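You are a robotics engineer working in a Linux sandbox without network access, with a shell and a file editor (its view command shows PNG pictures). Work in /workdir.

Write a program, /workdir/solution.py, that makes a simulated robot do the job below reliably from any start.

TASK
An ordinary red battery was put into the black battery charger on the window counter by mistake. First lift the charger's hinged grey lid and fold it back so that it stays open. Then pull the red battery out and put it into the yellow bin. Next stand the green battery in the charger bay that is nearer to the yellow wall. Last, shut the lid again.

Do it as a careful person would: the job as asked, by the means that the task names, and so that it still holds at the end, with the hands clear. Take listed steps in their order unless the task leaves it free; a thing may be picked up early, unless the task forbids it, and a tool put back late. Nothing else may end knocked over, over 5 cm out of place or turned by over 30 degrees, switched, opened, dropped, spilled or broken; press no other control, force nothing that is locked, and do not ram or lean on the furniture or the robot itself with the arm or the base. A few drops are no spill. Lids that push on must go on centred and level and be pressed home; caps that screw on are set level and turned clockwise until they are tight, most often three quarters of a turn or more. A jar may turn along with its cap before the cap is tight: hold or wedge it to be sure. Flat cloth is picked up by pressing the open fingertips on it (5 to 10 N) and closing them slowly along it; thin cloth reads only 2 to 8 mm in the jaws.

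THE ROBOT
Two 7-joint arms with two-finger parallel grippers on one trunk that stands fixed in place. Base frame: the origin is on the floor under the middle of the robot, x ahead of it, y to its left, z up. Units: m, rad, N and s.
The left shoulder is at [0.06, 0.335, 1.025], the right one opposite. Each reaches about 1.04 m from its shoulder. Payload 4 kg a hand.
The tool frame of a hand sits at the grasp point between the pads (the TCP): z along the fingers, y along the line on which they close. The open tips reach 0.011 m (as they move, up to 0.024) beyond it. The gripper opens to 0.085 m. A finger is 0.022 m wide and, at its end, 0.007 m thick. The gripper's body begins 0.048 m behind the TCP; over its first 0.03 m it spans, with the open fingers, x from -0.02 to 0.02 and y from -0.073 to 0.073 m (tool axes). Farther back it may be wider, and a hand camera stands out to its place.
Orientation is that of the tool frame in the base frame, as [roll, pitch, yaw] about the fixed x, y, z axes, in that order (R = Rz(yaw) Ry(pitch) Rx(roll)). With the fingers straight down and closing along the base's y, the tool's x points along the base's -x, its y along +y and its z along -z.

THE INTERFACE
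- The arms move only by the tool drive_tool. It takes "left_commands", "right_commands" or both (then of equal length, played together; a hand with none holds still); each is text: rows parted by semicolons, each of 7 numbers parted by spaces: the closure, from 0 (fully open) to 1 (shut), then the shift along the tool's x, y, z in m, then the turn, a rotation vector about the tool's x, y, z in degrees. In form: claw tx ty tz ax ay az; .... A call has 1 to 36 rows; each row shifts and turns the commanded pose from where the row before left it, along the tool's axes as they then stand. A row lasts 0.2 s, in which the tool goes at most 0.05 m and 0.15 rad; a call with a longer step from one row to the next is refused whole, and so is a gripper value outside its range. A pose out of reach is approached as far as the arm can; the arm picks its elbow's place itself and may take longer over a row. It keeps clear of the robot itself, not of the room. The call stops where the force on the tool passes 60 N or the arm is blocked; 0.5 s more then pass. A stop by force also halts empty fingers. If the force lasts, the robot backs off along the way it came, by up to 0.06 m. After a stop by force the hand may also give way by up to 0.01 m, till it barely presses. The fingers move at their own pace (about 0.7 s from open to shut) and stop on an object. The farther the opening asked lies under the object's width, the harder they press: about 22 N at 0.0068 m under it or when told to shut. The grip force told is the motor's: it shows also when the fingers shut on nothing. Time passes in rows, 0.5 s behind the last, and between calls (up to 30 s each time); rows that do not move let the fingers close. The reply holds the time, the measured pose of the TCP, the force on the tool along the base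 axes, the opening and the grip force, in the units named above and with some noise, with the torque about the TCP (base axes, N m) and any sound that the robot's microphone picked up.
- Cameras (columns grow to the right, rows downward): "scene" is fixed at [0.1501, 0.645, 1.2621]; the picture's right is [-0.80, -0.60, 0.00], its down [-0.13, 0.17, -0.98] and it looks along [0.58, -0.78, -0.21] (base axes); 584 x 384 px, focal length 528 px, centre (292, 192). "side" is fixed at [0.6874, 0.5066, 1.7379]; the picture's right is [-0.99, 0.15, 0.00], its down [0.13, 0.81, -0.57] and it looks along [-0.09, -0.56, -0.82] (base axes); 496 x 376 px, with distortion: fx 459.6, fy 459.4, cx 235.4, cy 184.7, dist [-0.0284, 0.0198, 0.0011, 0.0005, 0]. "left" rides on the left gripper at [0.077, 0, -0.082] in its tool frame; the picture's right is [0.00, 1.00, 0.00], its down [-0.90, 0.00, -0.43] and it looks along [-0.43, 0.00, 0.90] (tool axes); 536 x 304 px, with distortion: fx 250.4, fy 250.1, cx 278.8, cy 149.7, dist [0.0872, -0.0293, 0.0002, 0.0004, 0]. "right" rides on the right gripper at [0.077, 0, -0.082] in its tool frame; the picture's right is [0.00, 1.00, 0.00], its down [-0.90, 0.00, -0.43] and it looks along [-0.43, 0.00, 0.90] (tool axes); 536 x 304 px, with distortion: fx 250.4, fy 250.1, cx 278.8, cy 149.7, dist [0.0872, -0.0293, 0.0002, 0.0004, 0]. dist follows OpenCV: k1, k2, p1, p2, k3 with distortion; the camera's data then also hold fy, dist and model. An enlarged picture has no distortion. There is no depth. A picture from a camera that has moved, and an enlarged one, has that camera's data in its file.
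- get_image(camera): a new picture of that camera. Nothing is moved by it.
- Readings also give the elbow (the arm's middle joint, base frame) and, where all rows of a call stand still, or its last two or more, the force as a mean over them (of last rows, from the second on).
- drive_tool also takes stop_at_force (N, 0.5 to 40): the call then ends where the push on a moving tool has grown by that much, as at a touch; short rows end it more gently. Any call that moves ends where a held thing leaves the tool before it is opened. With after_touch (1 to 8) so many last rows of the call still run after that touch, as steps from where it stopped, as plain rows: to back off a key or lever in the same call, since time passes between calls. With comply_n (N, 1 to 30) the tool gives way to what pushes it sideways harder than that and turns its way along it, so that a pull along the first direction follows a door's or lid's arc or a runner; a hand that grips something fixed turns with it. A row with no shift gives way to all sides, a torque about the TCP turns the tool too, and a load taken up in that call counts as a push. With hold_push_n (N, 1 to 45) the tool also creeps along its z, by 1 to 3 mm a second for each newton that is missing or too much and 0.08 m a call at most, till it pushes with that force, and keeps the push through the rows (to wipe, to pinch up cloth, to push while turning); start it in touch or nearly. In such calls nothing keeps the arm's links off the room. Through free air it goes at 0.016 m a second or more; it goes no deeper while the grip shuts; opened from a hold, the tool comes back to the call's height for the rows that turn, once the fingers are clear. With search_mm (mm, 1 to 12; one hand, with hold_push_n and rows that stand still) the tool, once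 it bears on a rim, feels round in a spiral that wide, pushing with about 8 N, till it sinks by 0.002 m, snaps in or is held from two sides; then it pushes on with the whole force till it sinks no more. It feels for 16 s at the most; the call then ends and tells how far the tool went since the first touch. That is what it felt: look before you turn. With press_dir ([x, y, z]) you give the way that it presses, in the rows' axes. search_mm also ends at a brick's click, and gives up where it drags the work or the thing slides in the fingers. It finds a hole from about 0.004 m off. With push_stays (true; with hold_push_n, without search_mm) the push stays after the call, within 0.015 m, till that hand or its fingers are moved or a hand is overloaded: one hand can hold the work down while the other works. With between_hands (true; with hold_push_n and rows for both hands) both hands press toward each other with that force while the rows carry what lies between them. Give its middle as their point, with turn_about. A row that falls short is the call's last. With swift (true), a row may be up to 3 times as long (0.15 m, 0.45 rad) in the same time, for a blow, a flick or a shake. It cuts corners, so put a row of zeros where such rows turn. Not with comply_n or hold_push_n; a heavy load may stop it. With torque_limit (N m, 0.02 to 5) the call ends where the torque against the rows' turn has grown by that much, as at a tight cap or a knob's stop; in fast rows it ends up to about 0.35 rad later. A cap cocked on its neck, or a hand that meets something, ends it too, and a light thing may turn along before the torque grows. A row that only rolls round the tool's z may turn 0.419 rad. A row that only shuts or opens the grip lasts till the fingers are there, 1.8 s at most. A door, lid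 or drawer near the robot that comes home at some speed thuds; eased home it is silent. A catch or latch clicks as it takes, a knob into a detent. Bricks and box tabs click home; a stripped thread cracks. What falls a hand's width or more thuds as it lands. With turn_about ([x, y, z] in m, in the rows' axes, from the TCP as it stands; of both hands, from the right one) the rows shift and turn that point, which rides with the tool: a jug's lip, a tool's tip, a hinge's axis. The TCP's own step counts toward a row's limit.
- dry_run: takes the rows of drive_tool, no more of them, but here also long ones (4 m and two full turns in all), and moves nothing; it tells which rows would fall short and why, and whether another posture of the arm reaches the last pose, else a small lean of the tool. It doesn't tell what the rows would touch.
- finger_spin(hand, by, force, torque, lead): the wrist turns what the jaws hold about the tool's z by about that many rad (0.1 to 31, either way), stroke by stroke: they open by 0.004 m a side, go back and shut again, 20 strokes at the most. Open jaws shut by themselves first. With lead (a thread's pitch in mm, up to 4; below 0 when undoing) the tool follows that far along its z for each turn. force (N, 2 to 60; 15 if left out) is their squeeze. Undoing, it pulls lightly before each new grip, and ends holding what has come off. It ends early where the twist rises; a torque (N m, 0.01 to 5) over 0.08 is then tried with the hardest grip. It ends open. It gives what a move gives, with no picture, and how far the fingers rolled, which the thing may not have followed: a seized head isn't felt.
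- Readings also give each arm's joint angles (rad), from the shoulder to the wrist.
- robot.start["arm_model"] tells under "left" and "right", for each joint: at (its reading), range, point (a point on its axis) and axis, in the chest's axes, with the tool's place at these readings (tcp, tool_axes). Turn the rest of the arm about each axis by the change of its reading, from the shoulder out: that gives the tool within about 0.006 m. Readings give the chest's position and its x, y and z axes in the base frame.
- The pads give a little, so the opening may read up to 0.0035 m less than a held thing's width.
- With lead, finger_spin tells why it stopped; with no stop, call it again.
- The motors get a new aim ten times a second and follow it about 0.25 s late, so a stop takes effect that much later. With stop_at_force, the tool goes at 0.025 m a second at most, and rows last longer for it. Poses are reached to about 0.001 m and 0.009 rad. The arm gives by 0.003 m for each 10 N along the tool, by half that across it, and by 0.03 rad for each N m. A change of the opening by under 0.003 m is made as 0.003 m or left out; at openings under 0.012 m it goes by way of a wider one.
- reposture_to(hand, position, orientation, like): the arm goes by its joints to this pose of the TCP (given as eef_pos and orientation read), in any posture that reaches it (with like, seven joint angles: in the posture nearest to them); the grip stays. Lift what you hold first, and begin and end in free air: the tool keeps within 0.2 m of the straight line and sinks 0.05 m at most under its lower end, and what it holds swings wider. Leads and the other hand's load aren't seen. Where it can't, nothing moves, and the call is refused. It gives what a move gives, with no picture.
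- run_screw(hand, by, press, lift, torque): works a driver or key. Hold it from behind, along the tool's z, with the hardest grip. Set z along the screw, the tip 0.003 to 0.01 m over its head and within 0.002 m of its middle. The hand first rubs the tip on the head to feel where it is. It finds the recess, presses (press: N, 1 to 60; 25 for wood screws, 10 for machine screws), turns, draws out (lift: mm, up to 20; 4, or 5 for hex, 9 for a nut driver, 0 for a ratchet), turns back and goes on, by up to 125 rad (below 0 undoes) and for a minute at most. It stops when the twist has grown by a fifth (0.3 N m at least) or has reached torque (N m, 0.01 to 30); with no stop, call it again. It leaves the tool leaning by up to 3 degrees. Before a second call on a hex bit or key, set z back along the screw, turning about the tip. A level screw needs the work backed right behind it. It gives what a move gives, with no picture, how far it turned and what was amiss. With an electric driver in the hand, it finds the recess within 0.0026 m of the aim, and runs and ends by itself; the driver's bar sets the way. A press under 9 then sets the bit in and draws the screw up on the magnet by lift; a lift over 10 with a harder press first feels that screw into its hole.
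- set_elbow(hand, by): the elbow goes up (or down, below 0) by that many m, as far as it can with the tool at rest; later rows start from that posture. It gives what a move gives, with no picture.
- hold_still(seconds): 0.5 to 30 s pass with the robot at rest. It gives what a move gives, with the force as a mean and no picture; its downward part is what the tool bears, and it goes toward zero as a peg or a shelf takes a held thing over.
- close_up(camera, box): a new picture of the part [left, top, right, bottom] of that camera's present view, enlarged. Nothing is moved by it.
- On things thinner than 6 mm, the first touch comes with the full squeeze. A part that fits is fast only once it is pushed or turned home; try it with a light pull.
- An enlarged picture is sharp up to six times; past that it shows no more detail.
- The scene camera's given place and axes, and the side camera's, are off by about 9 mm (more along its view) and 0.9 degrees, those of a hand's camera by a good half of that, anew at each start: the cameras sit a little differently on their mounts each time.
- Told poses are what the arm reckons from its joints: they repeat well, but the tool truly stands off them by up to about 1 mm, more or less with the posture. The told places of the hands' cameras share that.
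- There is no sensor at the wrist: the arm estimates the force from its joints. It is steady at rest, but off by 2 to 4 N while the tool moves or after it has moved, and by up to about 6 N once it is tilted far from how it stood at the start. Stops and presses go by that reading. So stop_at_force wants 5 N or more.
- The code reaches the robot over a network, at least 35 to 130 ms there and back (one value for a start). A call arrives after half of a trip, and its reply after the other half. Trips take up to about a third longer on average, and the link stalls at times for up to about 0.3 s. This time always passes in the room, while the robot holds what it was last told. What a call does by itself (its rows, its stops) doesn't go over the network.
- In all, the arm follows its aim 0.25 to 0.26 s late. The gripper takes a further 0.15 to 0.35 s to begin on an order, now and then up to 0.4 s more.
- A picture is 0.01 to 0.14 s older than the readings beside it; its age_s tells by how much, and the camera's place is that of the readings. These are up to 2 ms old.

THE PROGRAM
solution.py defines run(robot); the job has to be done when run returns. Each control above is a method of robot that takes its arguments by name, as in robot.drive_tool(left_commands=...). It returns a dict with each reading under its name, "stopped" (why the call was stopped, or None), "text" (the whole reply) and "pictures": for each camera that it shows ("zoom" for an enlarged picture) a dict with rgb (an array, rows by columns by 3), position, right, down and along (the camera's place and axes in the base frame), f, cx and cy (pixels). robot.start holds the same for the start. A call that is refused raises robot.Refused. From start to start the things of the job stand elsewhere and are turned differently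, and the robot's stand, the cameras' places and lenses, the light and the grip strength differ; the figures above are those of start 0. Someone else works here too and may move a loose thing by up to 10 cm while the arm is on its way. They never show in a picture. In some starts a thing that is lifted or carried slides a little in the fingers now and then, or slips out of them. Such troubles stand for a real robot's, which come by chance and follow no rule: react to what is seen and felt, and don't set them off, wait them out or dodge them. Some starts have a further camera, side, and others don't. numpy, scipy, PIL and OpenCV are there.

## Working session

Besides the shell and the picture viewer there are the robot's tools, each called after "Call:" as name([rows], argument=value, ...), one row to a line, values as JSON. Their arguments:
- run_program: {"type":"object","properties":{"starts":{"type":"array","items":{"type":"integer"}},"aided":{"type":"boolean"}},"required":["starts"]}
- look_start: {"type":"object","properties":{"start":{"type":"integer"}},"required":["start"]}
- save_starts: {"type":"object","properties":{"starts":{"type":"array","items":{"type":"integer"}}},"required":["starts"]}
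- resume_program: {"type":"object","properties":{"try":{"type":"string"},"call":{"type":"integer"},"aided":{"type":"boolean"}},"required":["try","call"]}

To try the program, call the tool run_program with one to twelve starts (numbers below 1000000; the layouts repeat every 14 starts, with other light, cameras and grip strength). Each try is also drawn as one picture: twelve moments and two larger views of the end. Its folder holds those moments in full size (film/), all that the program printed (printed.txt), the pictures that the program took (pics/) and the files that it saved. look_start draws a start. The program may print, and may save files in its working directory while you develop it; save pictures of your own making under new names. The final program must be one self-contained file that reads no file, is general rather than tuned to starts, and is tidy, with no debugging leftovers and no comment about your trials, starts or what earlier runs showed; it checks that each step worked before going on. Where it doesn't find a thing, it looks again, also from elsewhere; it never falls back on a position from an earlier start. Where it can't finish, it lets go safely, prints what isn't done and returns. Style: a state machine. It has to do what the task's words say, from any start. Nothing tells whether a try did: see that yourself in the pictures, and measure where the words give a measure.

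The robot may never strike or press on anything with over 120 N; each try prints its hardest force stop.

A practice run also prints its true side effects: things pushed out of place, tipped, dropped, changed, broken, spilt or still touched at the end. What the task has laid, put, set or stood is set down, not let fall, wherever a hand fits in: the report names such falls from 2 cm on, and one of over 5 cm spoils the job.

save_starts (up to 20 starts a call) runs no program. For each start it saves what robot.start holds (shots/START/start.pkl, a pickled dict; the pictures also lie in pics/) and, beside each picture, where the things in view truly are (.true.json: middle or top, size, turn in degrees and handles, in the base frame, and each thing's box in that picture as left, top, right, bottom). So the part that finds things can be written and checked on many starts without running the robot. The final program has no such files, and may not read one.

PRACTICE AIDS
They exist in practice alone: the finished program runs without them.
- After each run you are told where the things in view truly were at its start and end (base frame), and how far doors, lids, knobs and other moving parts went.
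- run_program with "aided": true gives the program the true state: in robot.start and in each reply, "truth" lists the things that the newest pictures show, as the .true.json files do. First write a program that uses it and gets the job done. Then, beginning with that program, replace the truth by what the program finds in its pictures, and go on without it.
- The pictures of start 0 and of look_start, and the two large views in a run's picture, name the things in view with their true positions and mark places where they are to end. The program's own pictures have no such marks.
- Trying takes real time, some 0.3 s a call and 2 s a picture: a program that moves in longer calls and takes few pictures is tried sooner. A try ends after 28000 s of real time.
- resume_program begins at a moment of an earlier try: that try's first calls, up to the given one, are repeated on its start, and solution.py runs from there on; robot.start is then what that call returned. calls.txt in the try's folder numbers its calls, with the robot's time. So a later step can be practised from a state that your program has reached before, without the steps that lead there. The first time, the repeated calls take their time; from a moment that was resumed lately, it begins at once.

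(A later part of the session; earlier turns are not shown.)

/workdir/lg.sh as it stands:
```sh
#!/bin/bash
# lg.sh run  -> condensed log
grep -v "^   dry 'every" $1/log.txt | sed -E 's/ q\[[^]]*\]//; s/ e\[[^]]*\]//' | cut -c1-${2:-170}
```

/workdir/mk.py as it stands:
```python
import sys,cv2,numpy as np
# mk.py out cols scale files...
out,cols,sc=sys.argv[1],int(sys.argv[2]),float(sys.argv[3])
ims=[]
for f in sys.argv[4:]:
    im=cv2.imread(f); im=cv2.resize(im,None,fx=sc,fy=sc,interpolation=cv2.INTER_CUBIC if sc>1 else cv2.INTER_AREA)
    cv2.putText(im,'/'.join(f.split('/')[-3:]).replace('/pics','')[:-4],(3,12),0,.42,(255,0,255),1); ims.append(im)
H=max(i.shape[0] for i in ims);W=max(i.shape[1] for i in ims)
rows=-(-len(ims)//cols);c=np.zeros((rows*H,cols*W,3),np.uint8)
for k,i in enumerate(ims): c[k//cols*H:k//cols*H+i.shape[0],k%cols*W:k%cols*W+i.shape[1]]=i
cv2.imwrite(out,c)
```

Call:
run_program(starts=[25,34,35,36,37,38,39,40], aided=true)

```text
start 25: the program ran to its end; ended at 249 s after 201 calls; force stops 0; side effects: none; picture: runs/012_start25/film.png
truly, at the start (base frame, m): battery charger lid middle [0.853, 0.12, 0.973], turned to -0.0 degrees (shut 0.0, open 100.0); battery middle [0.838, 0.15, 0.94], turned 0.0 degrees; parts bin middle [0.588, -0.179, 0.925], turned -172.0 degrees; rechargeable battery middle [0.772, 0.27, 0.905], turned 37.0 degrees; battery charger first bay top [0.838, 0.15, 0.915], turned -90.0 degrees; light bulb middle [0.618, 0.26, 0.945], turned -90.0 degrees; light bulb middle [0.618, 0.35, 0.945], turned -90.0 degrees; light bulb middle [0.618, 0.44, 0.945], turned -90.0 degrees; bulb rack middle [0.618, 0.35, 0.897], turned -90.0 degrees; hard disk middle [0.598, -0.4, 0.965], turned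 -90.0 degrees
truly, at the end (base frame, m): battery charger lid middle [0.853, 0.12, 0.973], turned to -0.0 degrees (shut 0.0, open 100.0); battery middle [0.577, -0.179, 0.909], turned 15.0 degrees; parts bin middle [0.588, -0.179, 0.925], turned -172.0 degrees; rechargeable battery middle [0.838, 0.151, 0.94], turned -48.0 degrees; battery charger first bay top [0.838, 0.15, 0.915], turned -90.0 degrees; light bulb middle [0.618, 0.35, 0.945], turned -90.0 degrees; light bulb middle [0.618, 0.26, 0.945], turned -90.0 degrees; light bulb middle [0.618, 0.44, 0.945], turned -90.0 degrees; hard disk middle [0.598, -0.4, 0.965], turned -90.0 degrees; bulb rack middle [0.618, 0.35, 0.897], turned -90.0 degrees; disk stand middle [0.598, -0.4, 0.911], turned -90.0 degrees; cable pack middle [0.418, 0.734, 1.343], turned 0.0 degrees
truly, parts that move: battery charger lid turns from 0 (shut) to 100 (open) degrees: -0 at the start, -0 to 100 on the way, -0 at the end; bulb tester test switch turns from -28 (shut) to 28 (open) degrees: -28 at the start, -28 to -28 on the way, -28 at the end; camera head turns from -90 (shut) to 90 (open) degrees: -0 at the start, -0 to -0 on the way, -0 at the end; camera recorder left key slides from 0 (shut) to 3 (open) mm: -0 at the start, -0 to -0 on the way, -0 at the end; window counter first drawer slides from 0 (shut) to 335 (open) mm: 0 at the start, 0 to 0 on the way, 0 at the end; camera recorder right key slides from 0 (shut) to 3 (open) mm: -0 at the start, -0 to -0 on the way, -0 at the end; window counter second drawer slides from 0 (shut) to 335 (open) mm: 0 at the start, 0 to 0 on the way, 0 at the end; camera recorder record key slides from 0 (shut) to 3 (open) mm: -0 at the start, -0 to -0 on the way, -0 at the end
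TAKE_RED: the battery slipped out of the fingers
Done: the red battery is in the bin, the green one in the charger, and the lid is shut.

start 34: the program ran to its end; ended at 188 s after 139 calls; force stops 0; side effects: none; picture: runs/012_start34/film.png
truly, at the start (base frame, m): battery charger lid middle [0.853, 0.07, 0.973], turned to -0.0 degrees (shut 0.0, open 100.0); battery middle [0.838, 0.1, 0.94], turned 0.0 degrees; parts bin middle [0.574, -0.067, 0.925], turned -85.0 degrees; rechargeable battery middle [0.739, 0.07, 0.905], turned -133.0 degrees; battery charger first bay top [0.838, 0.1, 0.915], turned -90.0 degrees; light bulb middle [0.618, 0.21, 0.945], turned -90.0 degrees; light bulb middle [0.618, 0.3, 0.945], turned -90.0 degrees; bulb rack middle [0.618, 0.3, 0.897], turned -90.0 degrees
truly, at the end (base frame, m): battery charger lid middle [0.853, 0.07, 0.973], turned to -0.0 degrees (shut 0.0, open 100.0); parts bin middle [0.574, -0.067, 0.925], turned -85.0 degrees; rechargeable battery middle [0.837, 0.1, 0.94], turned -113.0 degrees; battery charger first bay top [0.838, 0.1, 0.915], turned -90.0 degrees; light bulb middle [0.618, 0.21, 0.945], turned -90.0 degrees; hard disk middle [0.598, -0.45, 0.965], turned -90.0 degrees; bulb rack middle [0.618, 0.3, 0.897], turned -90.0 degrees; disk stand middle [0.598, -0.45, 0.911], turned -90.0 degrees
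truly, parts that move: battery charger lid turns from 0 (shut) to 100 (open) degrees: -0 at the start, -0 to 98.9 on the way, -0 at the end; bulb tester test switch turns from -28 (shut) to 28 (open) degrees: -28 at the start, -28 to -28 on the way, -28 at the end; camera head turns from -90 (shut) to 90 (open) degrees: -0 at the start, -0 to -0 on the way, -0 at the end; window counter first drawer slides from 0 (shut) to 335 (open) mm: 0 at the start, 0 to 0 on the way, 0 at the end; window counter second drawer slides from 0 (shut) to 335 (open) mm: 0 at the start, 0 to 0 on the way, 0 at the end; camera recorder left key slides from 0 (shut) to 3 (open) mm: -0 at the start, -0 to -0 on the way, -0 at the end
Done: the red battery is in the bin, the green one in the charger, and the lid is shut.

start 35: the program ran to its end; ended at 634 s after 550 calls; force stops 0; side effects: none; picture: runs/012_start35/film.png
truly, at the start (base frame, m): battery charger lid middle [0.853, 0.17, 0.973], turned to -0.0 degrees (shut 0.0, open 100.0); battery middle [0.838, 0.2, 0.94], turned 0.0 degrees; parts bin middle [0.591, -0.081, 0.925], turned 178.0 degrees; rechargeable battery middle [0.796, 0.295, 0.905], turned -69.0 degrees; battery charger first bay top [0.838, 0.2, 0.915], turned -90.0 degrees; hard disk middle [0.598, -0.35, 0.965], turned -90.0 degrees; light bulb middle [0.618, 0.31, 0.945], turned -90.0 degrees
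truly, at the end (base frame, m): battery charger lid middle [0.907, 0.17, 1.027], turned to 99.2 degrees (shut 0.0, open 100.0); parts bin middle [0.586, -0.082, 0.925], turned -179.0 degrees; rechargeable battery middle [0.757, 0.16, 0.893], turned -155.0 degrees; battery charger first bay top [0.838, 0.2, 0.915], turned -90.0 degrees; light bulb middle [0.618, 0.31, 0.945], turned -90.0 degrees; light bulb middle [0.618, 0.4, 0.945], turned -90.0 degrees; light bulb middle [0.618, 0.49, 0.945], turned -90.0 degrees; hard disk middle [0.598, -0.35, 0.965], turned -90.0 degrees; bulb rack middle [0.618, 0.4, 0.897], turned -90.0 degrees; disk stand middle [0.598, -0.35, 0.911], turned -90.0 degrees
truly, parts that move: battery charger lid turns from 0 (shut) to 100 (open) degrees: -0 at the start, -0 to 99.4 on the way, 99.2 at the end; bulb tester test switch turns from -28 (shut) to 28 (open) degrees: -28 at the start, -28 to -28 on the way, -28 at the end; camera head turns from -90 (shut) to 90 (open) degrees: -0 at the start, -0 to -0 on the way, -0 at the end; camera recorder left key slides from 0 (shut) to 3 (open) mm: -0 at the start, -0 to -0 on the way, -0 at the end; camera recorder right key slides from 0 (shut) to 3 (open) mm: -0 at the start, -0 to -0 on the way, -0 at the end; window counter first drawer slides from 0 (shut) to 335 (open) mm: 0 at the start, 0 to 0 on the way, 0 at the end; window counter second drawer slides from 0 (shut) to 335 (open) mm: 0 at the start, 0 to 0 on the way, 0 at the end; camera recorder record key slides from 0 (shut) to 3 (open) mm: -0 at the start, -0 to -0 on the way, -0 at the end
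BIN_RED: the battery slipped out of the fingers
TAKE_GREEN: the green battery is not where it was
TAKE_GREEN: the hand cannot get at the green battery
STAND_GREEN: the battery slipped out of the fingers
TAKE_GREEN: the green battery is not where it was
TAKE_GREEN: the hand cannot get at the green battery
TAKE_GREEN: the green battery is not where it was
TAKE_GREEN: the green battery is not where it was
Not done: stand the green battery in its bay; shut the lid.

start 36: the program ran to its end; ended at 174 s after 139 calls; force stops 0; side effects: none; picture: runs/012_start36/film.png
truly, at the start (base frame, m): battery charger lid middle [0.853, 0.07, 0.973], turned to -0.0 degrees (shut 0.0, open 100.0); battery middle [0.838, 0.1, 0.94], turned 0.0 degrees; parts bin middle [0.562, -0.138, 0.925], turned -9.0 degrees; rechargeable battery middle [0.603, 0.113, 0.905], turned -83.0 degrees; battery charger first bay top [0.838, 0.1, 0.915], turned -90.0 degrees; light bulb middle [0.618, 0.21, 0.945], turned -90.0 degrees; light bulb middle [0.618, 0.3, 0.945], turned -90.0 degrees; light bulb middle [0.618, 0.39, 0.945], turned -90.0 degrees; bulb rack middle [0.618, 0.3, 0.897], turned -90.0 degrees
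truly, at the end (base frame, m): battery charger lid middle [0.853, 0.07, 0.973], turned to -0.0 degrees (shut 0.0, open 100.0); battery middle [0.568, -0.145, 0.897], turned 61.0 degrees; parts bin middle [0.562, -0.138, 0.925], turned -9.0 degrees; rechargeable battery middle [0.838, 0.099, 0.94], turned -93.0 degrees; battery charger first bay top [0.838, 0.1, 0.915], turned -90.0 degrees; light bulb middle [0.618, 0.3, 0.945], turned -90.0 degrees; light bulb middle [0.618, 0.39, 0.945], turned -90.0 degrees; light bulb middle [0.618, 0.21, 0.945], turned -90.0 degrees; hard disk middle [0.598, -0.45, 0.965], turned -90.0 degrees; bulb rack middle [0.618, 0.3, 0.897], turned -90.0 degrees; cable pack middle [0.417, 0.684, 1.343], turned 0.0 degrees; disk stand middle [0.598, -0.45, 0.911], turned -90.0 degrees; cable pack middle [0.572, 0.695, 1.343], turned 0.0 degrees
truly, parts that move: battery charger lid turns from 0 (shut) to 100 (open) degrees: -0 at the start, -0 to 99 on the way, -0 at the end; bulb tester test switch turns from -28 (shut) to 28 (open) degrees: -28 at the start, -28 to -28 on the way, -28 at the end; camera head turns from -90 (shut) to 90 (open) degrees: -0 at the start, -0 to -0 on the way, -0 at the end; window counter first drawer slides from 0 (shut) to 335 (open) mm: 0 at the start, 0 to 0 on the way, 0 at the end; window counter second drawer slides from 0 (shut) to 335 (open) mm: 0 at the start, 0 to 0 on the way, 0 at the end; camera recorder left key slides from 0 (shut) to 3 (open) mm: -0 at the start, -0 to -0 on the way, -0 at the end; camera recorder right key slides from 0 (shut) to 3 (open) mm: -0 at the start, -0 to -0 on the way, -0 at the end
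Done: the red battery is in the bin, the green one in the charger, and the lid is shut.

start 37: the program ran to its end; ended at 248 s after 199 calls; force stops 0; side effects: none; picture: runs/012_start37/film.png
truly, at the start (base frame, m): battery charger lid middle [0.853, 0.12, 0.973], turned to -0.0 degrees (shut 0.0, open 100.0); battery middle [0.838, 0.15, 0.94], turned 0.0 degrees; parts bin middle [0.578, -0.082, 0.925], turned 81.0 degrees; rechargeable battery middle [0.748, 0.154, 0.905], turned 130.0 degrees; battery charger first bay top [0.838, 0.15, 0.915], turned -90.0 degrees; light bulb middle [0.618, 0.26, 0.945], turned -90.0 degrees; light bulb middle [0.618, 0.35, 0.945], turned -90.0 degrees; hard disk middle [0.598, -0.4, 0.965], turned -90.0 degrees
truly, at the end (base frame, m): battery charger lid middle [0.853, 0.12, 0.973], turned to -0.0 degrees (shut 0.0, open 100.0); parts bin middle [0.578, -0.082, 0.925], turned 81.0 degrees; rechargeable battery middle [0.839, 0.148, 0.94], turned 112.0 degrees; battery charger first bay top [0.838, 0.15, 0.915], turned -90.0 degrees; light bulb middle [0.618, 0.35, 0.945], turned -90.0 degrees; light bulb middle [0.618, 0.26, 0.945], turned -90.0 degrees; hard disk middle [0.598, -0.4, 0.965], turned -90.0 degrees; bulb rack middle [0.618, 0.35, 0.897], turned -90.0 degrees; disk stand middle [0.598, -0.4, 0.911], turned -90.0 degrees
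truly, parts that move: battery charger lid turns from 0 (shut) to 100 (open) degrees: -0 at the start, -0 to 98.7 on the way, -0 at the end; bulb tester test switch turns from -28 (shut) to 28 (open) degrees: -28 at the start, -28 to -28 on the way, -28 at the end; camera head turns from -90 (shut) to 90 (open) degrees: -0 at the start, -0 to -0 on the way, -0 at the end; camera recorder left key slides from 0 (shut) to 3 (open) mm: -0 at the start, -0 to -0 on the way, -0 at the end; window counter first drawer slides from 0 (shut) to 335 (open) mm: 0 at the start, 0 to 0 on the way, 0 at the end; window counter second drawer slides from 0 (shut) to 335 (open) mm: 0 at the start, 0 to 0 on the way, 0 at the end; camera recorder right key slides from 0 (shut) to 3 (open) mm: -0 at the start, -0 to -0 on the way, -0 at the end
TAKE_GREEN: the green battery is not where it was
Done: the red battery is in the bin, the green one in the charger, and the lid is shut.

start 38: the program ran to its end; ended at 244 s after 202 calls; force stops 0; side effects: none; picture: runs/012_start38/film.png
truly, at the start (base frame, m): battery charger lid middle [0.903, 0.07, 0.973], turned to -0.0 degrees (shut 0.0, open 100.0); battery middle [0.888, 0.1, 0.94], turned 0.0 degrees; parts bin middle [0.611, -0.112, 0.925], turned -172.0 degrees; rechargeable battery middle [0.736, 0.224, 0.905], turned 34.0 degrees; battery charger first bay top [0.888, 0.1, 0.915], turned -90.0 degrees; light bulb middle [0.668, 0.3, 0.945], turned -90.0 degrees; light bulb middle [0.668, 0.21, 0.945], turned -90.0 degrees; light bulb middle [0.668, 0.39, 0.945], turned -90.0 degrees; bulb rack middle [0.668, 0.3, 0.897], turned -90.0 degrees
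truly, at the end (base frame, m): battery charger lid middle [0.903, 0.07, 0.973], turned to -0.0 degrees (shut 0.0, open 100.0); battery middle [0.601, -0.113, 0.909], turned 42.0 degrees; parts bin middle [0.611, -0.112, 0.925], turned -172.0 degrees; rechargeable battery middle [0.889, 0.1, 0.94], turned -36.0 degrees; battery charger first bay top [0.888, 0.1, 0.915], turned -90.0 degrees; light bulb middle [0.668, 0.3, 0.945], turned -90.0 degrees; light bulb middle [0.668, 0.39, 0.945], turned -90.0 degrees; light bulb middle [0.668, 0.21, 0.945], turned -90.0 degrees; cable pack middle [0.468, 0.684, 1.343], turned 0.0 degrees; hard disk middle [0.648, -0.45, 0.965], turned -90.0 degrees; bulb rack middle [0.668, 0.3, 0.897], turned -90.0 degrees; cable pack middle [0.623, 0.695, 1.343], turned 0.0 degrees; disk stand middle [0.648, -0.45, 0.911], turned -90.0 degrees
truly, parts that move: battery charger lid turns from 0 (shut) to 100 (open) degrees: -0 at the start, -0 to 99.8 on the way, -0 at the end; bulb tester test switch turns from -28 (shut) to 28 (open) degrees: -28 at the start, -28 to -28 on the way, -28 at the end; window counter first drawer slides from 0 (shut) to 335 (open) mm: 0 at the start, 0 to 0 on the way, 0 at the end; window counter second drawer slides from 0 (shut) to 335 (open) mm: 0 at the start, 0 to 0 on the way, 0 at the end; camera head turns from -90 (shut) to 90 (open) degrees: -0 at the start, -0 to -0 on the way, -0 at the end; camera recorder left key slides from 0 (shut) to 3 (open) mm: -0 at the start, -0 to -0 on the way, -0 at the end; camera recorder right key slides from 0 (shut) to 3 (open) mm: -0 at the start, -0 to -0 on the way, -0 at the end
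TAKE_GREEN: the green battery is not where it was
Done: the red battery is in the bin, the green one in the charger, and the lid is shut.

start 39: the program ran to its end; ended at 602 s after 535 calls; force stops 0; side effects: none; picture: runs/012_start39/film.png
truly, at the start (base frame, m): battery charger lid middle [0.853, 0.12, 0.973], turned to -0.0 degrees (shut 0.0, open 100.0); battery middle [0.838, 0.15, 0.94], turned 0.0 degrees; parts bin middle [0.588, -0.179, 0.925], turned -172.0 degrees; rechargeable battery middle [0.772, 0.27, 0.905], turned 37.0 degrees; battery charger first bay top [0.838, 0.15, 0.915], turned -90.0 degrees; light bulb middle [0.618, 0.26, 0.945], turned -90.0 degrees; light bulb middle [0.618, 0.35, 0.945], turned -90.0 degrees; light bulb middle [0.618, 0.44, 0.945], turned -90.0 degrees; bulb rack middle [0.618, 0.35, 0.897], turned -90.0 degrees; hard disk middle [0.598, -0.4, 0.965], turned -90.0 degrees
truly, at the end (base frame, m): battery charger lid middle [0.907, 0.12, 1.027], turned to 99.4 degrees (shut 0.0, open 100.0); battery middle [0.994, 0.271, 0.893], turned -2.0 degrees; parts bin middle [0.588, -0.179, 0.925], turned -172.0 degrees; rechargeable battery middle [0.772, 0.27, 0.905], turned 37.0 degrees; battery charger first bay top [0.838, 0.15, 0.915], turned -90.0 degrees; light bulb middle [0.618, 0.35, 0.945], turned -90.0 degrees; light bulb middle [0.618, 0.26, 0.945], turned -90.0 degrees; light bulb middle [0.618, 0.44, 0.945], turned -90.0 degrees; hard disk middle [0.598, -0.4, 0.965], turned -90.0 degrees; bulb rack middle [0.618, 0.35, 0.897], turned -90.0 degrees; disk stand middle [0.598, -0.4, 0.911], turned -90.0 degrees
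truly, parts that move: battery charger lid turns from 0 (shut) to 100 (open) degrees: -0 at the start, -0 to 99.4 on the way, 99.4 at the end; bulb tester test switch turns from -28 (shut) to 28 (open) degrees: -28 at the start, -28 to -28 on the way, -28 at the end; camera head turns from -90 (shut) to 90 (open) degrees: -0 at the start, -0 to -0 on the way, -0 at the end; camera recorder left key slides from 0 (shut) to 3 (open) mm: -0 at the start, -0 to -0 on the way, -0 at the end; window counter first drawer slides from 0 (shut) to 335 (open) mm: 0 at the start, 0 to 0 on the way, 0 at the end; camera recorder right key slides from 0 (shut) to 3 (open) mm: -0 at the start, -0 to -0 on the way, -0 at the end; camera recorder record key slides from 0 (shut) to 3 (open) mm: -0 at the start, -0 to -0 on the way, -0 at the end; window counter second drawer slides from 0 (shut) to 335 (open) mm: 0 at the start, 0 to 0 on the way, 0 at the end
TAKE_RED: the battery slipped out of the fingers
BIN_RED: the battery slipped out of the fingers
TAKE_RED: the hand cannot get at the red battery
TAKE_RED: the hand cannot get at the red battery
TAKE_RED: the hand cannot get at the red battery
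TAKE_RED: the hand cannot get at the red battery
TAKE_RED: the hand cannot get at the red battery
TAKE_RED: the hand cannot get at the red battery
Not done: put the red battery into the bin; stand the green battery in its bay; shut the lid.

start 40: the program ran to its end; ended at 328 s after 287 calls; force stops 0; side effects: none; picture: runs/012_start40/film.png
truly, at the start (base frame, m): battery charger lid middle [0.853, 0.07, 0.973], turned to -0.0 degrees (shut 0.0, open 100.0); battery middle [0.838, 0.1, 0.94], turned 0.0 degrees; parts bin middle [0.57, -0.168, 0.925], turned -5.0 degrees; rechargeable battery middle [0.793, -0.046, 0.905], turned 104.0 degrees; battery charger first bay top [0.838, 0.1, 0.915], turned -90.0 degrees; light bulb middle [0.618, 0.21, 0.945], turned -90.0 degrees; light bulb middle [0.618, 0.3, 0.945], turned -90.0 degrees; light bulb middle [0.618, 0.39, 0.945], turned -90.0 degrees; bulb rack middle [0.618, 0.3, 0.897], turned -90.0 degrees; hard disk middle [0.598, -0.45, 0.965], turned -90.0 degrees
truly, at the end (base frame, m): battery charger lid middle [0.853, 0.07, 0.973], turned to -0.0 degrees (shut 0.0, open 100.0); battery middle [0.588, -0.214, 0.897], turned -25.0 degrees; parts bin middle [0.568, -0.168, 0.925], turned -5.0 degrees; rechargeable battery middle [0.838, 0.102, 0.94], turned 73.0 degrees; battery charger first bay top [0.838, 0.1, 0.915], turned -90.0 degrees; light bulb middle [0.618, 0.3, 0.945], turned -90.0 degrees; light bulb middle [0.618, 0.21, 0.945], turned -90.0 degrees; hard disk middle [0.598, -0.45, 0.965], turned -90.0 degrees; bulb rack middle [0.618, 0.3, 0.897], turned -90.0 degrees; disk stand middle [0.598, -0.45, 0.911], turned -90.0 degrees
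truly, parts that move: battery charger lid turns from 0 (shut) to 100 (open) degrees: -0 at the start, -0 to 99.1 on the way, -0 at the end; bulb tester test switch turns from -28 (shut) to 28 (open) degrees: -28 at the start, -28 to -28 on the way, -28 at the end; camera head turns from -90 (shut) to 90 (open) degrees: -0 at the start, -0 to -0 on the way, -0 at the end; window counter first drawer slides from 0 (shut) to 335 (open) mm: 0 at the start, 0 to 0 on the way, 0 at the end; window counter second drawer slides from 0 (shut) to 335 (open) mm: 0 at the start, 0 to 0 on the way, 0 at the end; camera recorder left key slides from 0 (shut) to 3 (open) mm: -0 at the start, -0 to -0 on the way, -0 at the end; camera recorder right key slides from 0 (shut) to 3 (open) mm: -0 at the start, -0 to -0 on the way, -0 at the end
BIN_RED: the left hand did not get where it was sent
BIN_RED: the battery slipped out of the fingers
TAKE_GREEN: the green battery is not where it was
Done: the red battery is in the bin, the green one in the charger, and the lid is shut.
```

```bash
cd /workdir && for r in 25 35 39 40; do echo "#### $r"; ./lg.sh runs/012_start$r 420 | grep -vE "^ +(err|sup|dry)" | grep -B5 -E "^!! (drive|take_red|bin_red|stand_green).*(slipped|did not get)" | grep -v "^!! [tbs]" | sed -E "s/ \{'stop_at_force': 6.0\}/ SAF/" | cut -c1-330; done
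```

```text
#### 25
75.5 takered l [0.6817 0.1206 1.0793] t55 h-1 F[-0.9, -0.4, 0.2] o0.05 g0.0   
77.5 takered l [0.8245 0.152  1.0152] t45 h-10 F[-0.7, -0.8, 1.0] o0.05 g0.0   
81.0 takered l [0.8243 0.1537 0.9657] t45 h-10 F[0.0, -0.8, 0.6] o0.05 g0.0  SAF 
83.0 takered l [0.8244 0.1537 0.9662] t45 h-10 F[0.0, -0.5, 0.8] o0.0256 g36.5   
84.5 takered l [0.824  0.1544 1.0046] t45 h-10 F[-0.3, -2.1, 0.3] o0.0 g30.1   ['stopped in row 6 (left hand): the held thing left the tool; the commanded pose is now the measured one']
!! drive the battery slipped out of the fingers
#### 35
80.1 takered l [0.8253 0.2016 0.9661] t45 h-10 F[-0.9, 0.4, 0.3] o0.0256 g25.9   
82.1 takered l [0.8249 0.2022 1.0168] t45 h-10 F[-0.2, 1.1, -1.0] o0.0256 g25.9   
   grasp cost [np.float64(0.23), np.float64(0.39), np.float64(0.4)] 80
== bin_red
85.3 binred l [ 0.6469 -0.0162  1.0566] t22 h-4 F[-0.3, 0.7, -0.6] o0.0 g16.6   ['heard: thud', 'stopped in row 13 (left hand): the held thing left the tool; the commanded pose is now the measured one']
!! drive the battery slipped out of the fingers
--
== stand_green
339.1 standgreen l [0.6812 0.1704 1.08  ] t55 h1 F[0.0, 0.6, -0.1] o0.0252 g24.9   
   charger [1.2 0.1 0.3] 0.4 lid 96.8 99.4
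343.5 standgreen r [ 0.7379 -0.0378  1.0871] t70 h65 F[0.3, 1.5, -0.6] o0.0403 g0.0   
344.9 standgreen l [0.7769 0.1912 1.0646] t48 h-7 F[-0.1, 0.7, -2.0] o0.0 g21.1   ['heard: thud', 'stopped in row 4 (left hand): the held thing left the tool; the commanded pose is now the measured one']
!! drive the battery slipped out of the fingers
#### 39
72.2 takered l [0.683  0.1209 1.0795] t55 h-0 F[-0.1, -0.1, 0.8] o0.05 g0.1   
74.2 takered l [0.8251 0.1518 1.0156] t45 h-10 F[0.5, 1.5, 0.1] o0.05 g0.0   
77.8 takered l [0.8247 0.1515 0.9655] t45 h-10 F[-0.6, 0.7, 0.0] o0.05 g0.1  SAF 
79.2 takered l [0.8248 0.1517 0.9659] t45 h-10 F[-0.6, 0.4, -0.2] o0.0256 g44.0   
81.6 takered l [0.8248 0.1521 1.0162] t45 h-10 F[-0.4, 0.6, 0.6] o0.0 g31.9   ['stopped in row 7 (left hand): the held thing left the tool; the commanded pose is now the measured one']
!! drive the battery slipped out of the fingers
--
142.1 takered l [0.827  0.1519 0.9658] t45 h-10 F[-0.8, -1.6, 0.6] o0.0252 g43.4   
144.0 takered l [0.8266 0.1522 1.0162] t45 h-10 F[-1.3, 0.1, -0.5] o0.0252 g44.0   
   grasp cost [np.float64(0.28), np.float64(0.34), np.float64(0.45)] 76
== bin_red
145.8 binred l [0.7902 0.0984 1.0487] t42 h-10 F[-1.8, 1.1, -0.5] o0.0 g34.5   ['stopped in row 5 (left hand): the held thing left the tool; the commanded pose is now the measured one']
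!! drive the battery slipped out of the fingers
#### 40
   grasp cost [np.float64(0.28), np.float64(0.34), np.float64(0.45)] 73
== bin_red
87.0 binred l [ 0.5635 -0.163   1.0597] t25 h-0 F[0.6, -0.4, 1.1] o0.0252 g29.9   
   bin [ 0.5682 -0.1667  0.88  ] -5.4 moved 2.3 [-1.8  1.3]
92.2 binred l [ 0.5635 -0.1636  0.9574] t25 h-0 F[-1.4, 0.6, 2.1] o0.0252 g29.7  SAF ["stopped in row 4 (left hand): the force on the tool changed by as much as was asked; the commanded pose now lies on the row's line, as far along as the tool got"]
--
121.4 survey l [0.5596 0.3149 1.2406] t42 h-3 F[-0.7, -2.6, -1.0] o0.0252 g30.0   
122.8 survey l [0.5594 0.4142 1.2406] t42 h2 F[-0.2, -0.7, -0.9] o0.0252 g29.6   
   spots {'red': [], 'green': [[0.786, -0.042, 0.895]]} decoys 11 wall 1 level 0.88
== bin_red
138.2 binred l [ 0.5639 -0.1647  1.06  ] t25 h1 F[0.4, -0.6, 0.6] o0.0 g22.6   ['heard: thud', 'stopped in row 21 (left hand): the held thing left the tool; the commanded pose is now the measured one']
!! drive the battery slipped out of the fingers
```

```bash
cd /workdir && grep -h "held:" runs/012_*/log.txt | sed 's/array//' | cut -c1-130; ls runs/012_start40/k02[0-6]*.png runs/012_start39/k*takered.png | tr '\n' ' '; python3 mk.py v/a.png 3 0.8 runs/012_start40/k02[1-4]*.png runs/012_start40/k034*.png $(ls runs/012_start39/k*takered.png | sed -n '4p;8p;9p;10p')
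```

```text
   held: foot-bay [ 3.1 -0.3 35.1] [-0.5  0.1] hold [-7.3  0.4 26.4] (([-0.6,  0.3,  0.9]), 0)
   held: foot-bay [ 0.7  0.1 33.9] [-0.2 -0.1] hold [-7.8 -0.2 26.4] (([-0.2,  0.7,  1.7]), 0)
   held: foot-bay [ 2.3 -0.5 32.7] [-0.5  0.1] hold [-8.5 -0.1 27.6] (([0.4, 0.4, 1.2]), 0)
   held: foot-bay [ 2.  -2.6 34.3] [-0.4  0.3] hold [-6.4  0.8 27.5] (([ 0.4, -0.1,  1.2]), 0)
   held: foot-bay [ 0.7 -0.1 32.4] [-0.3  0.2] hold [-6.7 -0.4 28.3] (([-0.4, -0.7,  1.1]), 0)
   held: foot-bay [ 0.9 -0.4 32.7] [-0.2  0.3] hold [-10.3   0.5  25.3] (([ 0.2, -0.2,  1.1]), 0)
   held: foot-bay [-0.9 -0.8 33.5] [-0.2  0.4] hold [-10.8  -0.1  25.4] (([0.2, 0.4, 0.2]), 0)
runs/012_start39/k018_takered.png runs/012_start39/k019_takered.png runs/012_start39/k020_takered.png runs/012_start39/k021_takered.png runs/012_start39/k034_takered.png runs/012_start39/k035_takered.png runs/012_start39/k036_takered.png runs/012_start39/k037_takered.png runs/012_start39/k050_takered.png runs/012_start39/k051_takered.png runs/012_start39/k052_takered.png runs/012_start39/k053_takered.png runs/012_start39/k054_takered.png runs/012_start39/k055_takered.png runs/012_start39/k056_takered.png runs/012_start39/k057_takered.png runs/012_start39/k070_takered.png runs/012_start39/k071_takered.png runs/012_start39/k072_takered.png runs/012_start39/k073_takered.png runs/012_start39/k074_takered.png runs/012_start39/k075_takered.png runs/012_start39/k076_takered.png runs/012_start39/k077_takered.png runs/012_start39/k090_takered.png runs/012_start39/k091_takered.png runs/012_start39/k092_takered.png runs/012_start39/k093_takered.png runs/012_start39/k094_takered.png runs/012_start39/k095_takered.png runs/012_start39/k096_takered.png runs/012_start39/k097_takered.png runs/012_start39/k110_takered.png runs/012_start39/k111_takered.png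 runs/012_start39/k112_takered.png runs/012_start39/k113_takered.png runs/012_start39/k114_takered.png runs/012_start39/k115_takered.png runs/012_start39/k116_takered.png runs/012_start39/k117_takered.png runs/012_start39/k130_takered.png runs/012_start39/k131_takered.png runs/012_start39/k132_takered.png runs/012_start39/k133_takered.png runs/012_start39/k134_takered.png runs/012_start39/k135_takered.png runs/012_start39/k136_takered.png runs/012_start39/k137_takered.png runs/012_start39/k150_takered.png runs/012_start39/k151_takered.png runs/012_start39/k152_takered.png runs/012_start39/k153_takered.png runs/012_start39/k154_takered.png runs/012_start39/k155_takered.png runs/012_start39/k156_takered.png runs/012_start39/k157_takered.png runs/012_start40/k020_takered.png runs/012_start40/k021_takered.png runs/012_start40/k022_binred.png runs/012_start40/k023_survey.png runs/012_start40/k024_survey.png runs/012_start40/k025_survey.png runs/012_start40/k026_survey.png 
```

View /workdir/v/a.png

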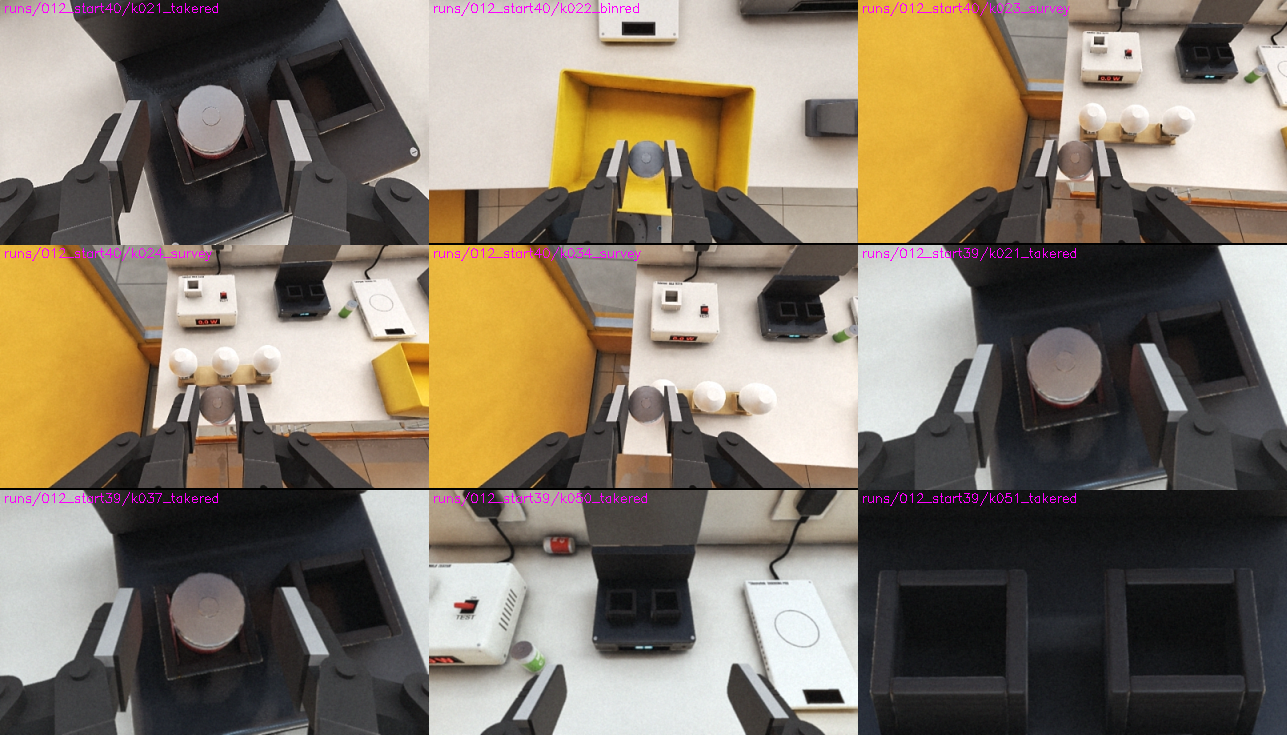

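```bash
cd /workdir && ./lg.sh runs/012_start35 200 | grep -E "^(==|!!|   (battery|grasp|spots|bin)|      sup bat)" | grep -vE "^(== (recover|survey)|!! take_green)" | sed -E 's/np.float64|array//g; s/sup( cha[0-9.]+)+//' | cut -c1-170 | tail -n +8; ls runs/012_start35/k*takegreen.png | sed 's/.*\/k//; s/_take.*//' | tr '\n' ' '
```

```text
      sup bat0.83
   grasp cost [(0.23), (0.39), (0.4)] 80
== bin_red
!! drive the battery slipped out of the fingers
!! bin_red the battery slipped out of the fingers
   spots {'red': [[0.654, 0.072, 0.895], [0.474, 0.3, 0.895], [0.474, 0.33, 0.895], [0.474, 0.264, 0.895], [0.468, 0.102, 0.919], [0.468, 0.168, 0.895]], 'green': [[0.786
== take_red
      sup bat0.17 bat0.15
   battery red None 
      sup bat0.93 bat0.93 bat0.24 bat0.93 bat0.64 bat0.62 bat0.16 bat0.62
   battery red (([0.6508, 0.0826, 0.893 ]), ([ 0.12,  0.99, -0.  ])) (([0.8, 0.6, 0. ]), 90)
      sup bat0.96
      sup bat0.86
   grasp cost [(5.21), (5.56), (6.24)] 19
== bin_red
   bin [ 0.5842 -0.0816  0.88  ] 0.8 moved 2.6 [-1.8  0.4]
== take_green
      sup bat0.22 bat0.19
   battery green None 
      sup bat0.90 bat0.91 bat0.16 bat0.30 bat0.47 bat0.48 bat0.11 bat0.63
   battery green (([0.7959, 0.2946, 0.905 ]), ([0., 0., 1.])) (([-0.1, -0.4,  0. ]), 0)
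      sup bat0.00
!! take the green battery is not where it was
   spots {'red': [[0.6, -0.09, 0.895], [0.492, 0.15, 0.943]], 'green': [[0.834, 0.324, 0.895]]} decoys 10 wall 1 level 0.88
== take_green
      sup bat0.24 bat0.13
   battery green None 
      sup bat0.90 bat0.91 bat0.21 bat0.28 bat0.50 bat0.49 bat0.23 bat0.21
   battery green (([0.8414, 0.3303, 0.905 ]), ([0., 0., 1.])) (([0.4, 0.3, 0. ]), 0)
!! take the hand cannot get at the green battery
   spots {'red': [[0.606, -0.09, 0.895], [0.48, 0.114, 0.955], [0.48, 0.0, 0.943], [0.48, 0.084, 0.955], [0.48, 0.15, 0.931], [0.486, 0.24, 0.895]], 'green': [[0.834, 0.3
== take_green
      sup bat0.15 bat0.16
   battery green None 
      sup bat0.87 bat0.87 bat0.30 bat0.28 bat0.52 bat0.52 bat0.47 bat0.23
   battery green (([0.8413, 0.3301, 0.905 ]), ([0., 0., 1.])) (([0.3, 0.1, 0. ]), 0)
      sup bat0.88
      sup bat0.86
   grasp cost [(8.45), (8.95), (9.23)] 4
== stand_green
!! drive the battery slipped out of the fingers
!! stand_green the battery slipped out of the fingers
   spots {'red': [[0.606, -0.09, 0.895], [0.474, 0.264, 0.895], [0.474, 0.312, 0.895], [0.474, -0.06, 0.895], [0.468, 0.126, 0.919]], 'green': [[0.756, 0.168, 0.895], [0.
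== take_green
      sup bat0.23 bat0.24
   battery green None 
      sup bat0.61 bat0.61 bat0.35 bat0.61 bat0.94 bat0.94 bat0.48 bat0.94
   battery green (([0.7577, 0.1601, 0.893 ]), ([ 0.43, -0.9 , -0.  ])) (([0.7, 0.1, 0. ]), 90)
      sup bat0.00
!! take the green battery is not where it was
   spots {'red': [[0.6, -0.09, 0.895], [0.492, 0.168, 0.931], [0.492, 0.066, 0.943]], 'green': [[0.75, 0.168, 0.907], [0.744, 0.138, 0.907]]} decoys 10 wall 1 level 0.88
== take_green
      sup bat0.23 bat0.25
   battery green None 
      sup bat0.58 bat0.59 bat0.37 bat0.59 bat0.93 bat0.93 bat0.53 bat0.93
   battery green (([0.7577, 0.1601, 0.893 ]), ([ 0.42, -0.91,  0.  ])) (([0.7, 0.1, 0. ]), 90)
!! take the hand cannot get at the green battery
   spots {'red': [[0.606, -0.09, 0.895], [0.48, 0.186, 0.979], [0.48, 0.108, 0.943], [0.48, 0.234, 0.907], [0.48, 0.0, 1.003]], 'green': [[0.75, 0.168, 0.907], [0.744, 0.
== take_green
      sup bat0.17 bat0.25
   battery green None 
      sup bat0.59 bat0.61 bat0.35 bat0.61 bat0.92 bat0.93 bat0.49 bat0.93
   battery green (([0.7578, 0.16  , 0.893 ]), ([ 0.42, -0.91, -0.  ])) (([ 0.8, -0. ,  0. ]), 90)
      sup bat0.00
!! take the green battery is not where it was
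   spots {'red': [[0.606, -0.09, 0.895], [0.474, 0.324, 0.895], [0.474, 0.264, 0.895], [0.468, 0.024, 0.931], [0.468, 0.162, 0.931], [0.468, 0.126, 0.943], [0.468, 0.204,
== take_green
      sup bat0.24 bat0.17
   battery green None 
      sup bat0.58 bat0.61 bat0.58 bat0.39 bat0.95 bat0.95 bat0.95 bat0.45
   battery green (([0.7577, 0.1601, 0.893 ]), ([ 0.43, -0.9 , -0.  ])) (([0.7, 0.1, 0. ]), 90)
      sup bat0.00
!! take the green battery is not where it was
== give_up
046 047 048 049 050 051 064 065 066 067 068 081 082 083 084 085 086 087 101 102 103 104 105 106 119 120 121 122 123 136 137 138 139 140 141 154 155 156 157 158 159 
```

```bash
cd /workdir && python3 mk.py v/a.png 3 0.8 runs/012_start35/k{051,086,087,101,104,106,141,030,033}_*.png; grep -n -B8 "sup bat0.00" runs/012_start35/log.txt | grep "takegreen l" | sed -E 's/ e\[.*//' | tail -4; grep "bin " runs/012_start35/log.txt;  ./lg.sh runs/012_start35 150 | grep -A8 "^   bin \["
```

```text
644-546.9 takegreen l [0.6309 0.2691 1.0457] t50 h-40 F[-2.8, -0.6, -0.6] o0.0743 g0.1 q[-1.   1.1 -1.7  1.8  1.2  0.7 -0.2]
647-549.7 takegreen l [0.7518 0.1576 0.9608] t20 h26 F[1.4, 1.2, 0.2] o0.0743 g0.1 q[ 0.1  1.  -1.   0.8  1.1  1.4 -1.2]
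723-616.5 takegreen l [0.6372 0.2693 1.0336] t50 h-40 F[-0.6, -0.2, 1.9] o0.0743 g0.1 q[-1.   1.1 -1.7  1.8  1.2  0.7 -0.2]
726-620.3 takegreen l [0.7445 0.1534 0.9559] t50 h25 F[0.1, 0.0, -1.1] o0.0743 g0.0 q[ 0.2  0.8 -0.5  1.4  1.5  1.  -1.9]
   bin [ 0.5842 -0.0816  0.88  ] 0.8 moved 2.6 [-1.8  0.4]
   bin [ 0.5842 -0.0816  0.88  ] 0.8 moved 2.6 [-1.8  0.4]
175.5 binred l [ 0.581  -0.0827  0.9379] t15 h-0 F[0.8, -0.2, -3.5] o0.0256 g26.0  {'stop_at_force': 6.0} 
      err [-0.5 -0.3 -0.2] [-0.   0.2 -0. ]
178.7 binred l [ 0.5812 -0.0833  0.9254] t15 h-0 F[0.7, 0.9, -2.8] o0.0256 g25.6  {'stop_at_force': 6.0} ["stopped in row 13 (left hand): the force on
      err [-0.3 -0.9  7.3] [-0.1 -0.1  0.1]
179.8 binred l [ 0.5813 -0.0833  0.9254] t15 h-0 F[0.7, 0.8, -2.9] o0.0456 g0.1   
      err [0.1 0.  0. ] [0. 0. 0.]
181.5 binred l [ 0.5812 -0.0826  0.9758] t15 h-1 F[1.8, 0.2, -3.7] o0.0456 g0.1   
      err [-0.1  0.7  0.4] [-0.1 -0.  -0. ]
```

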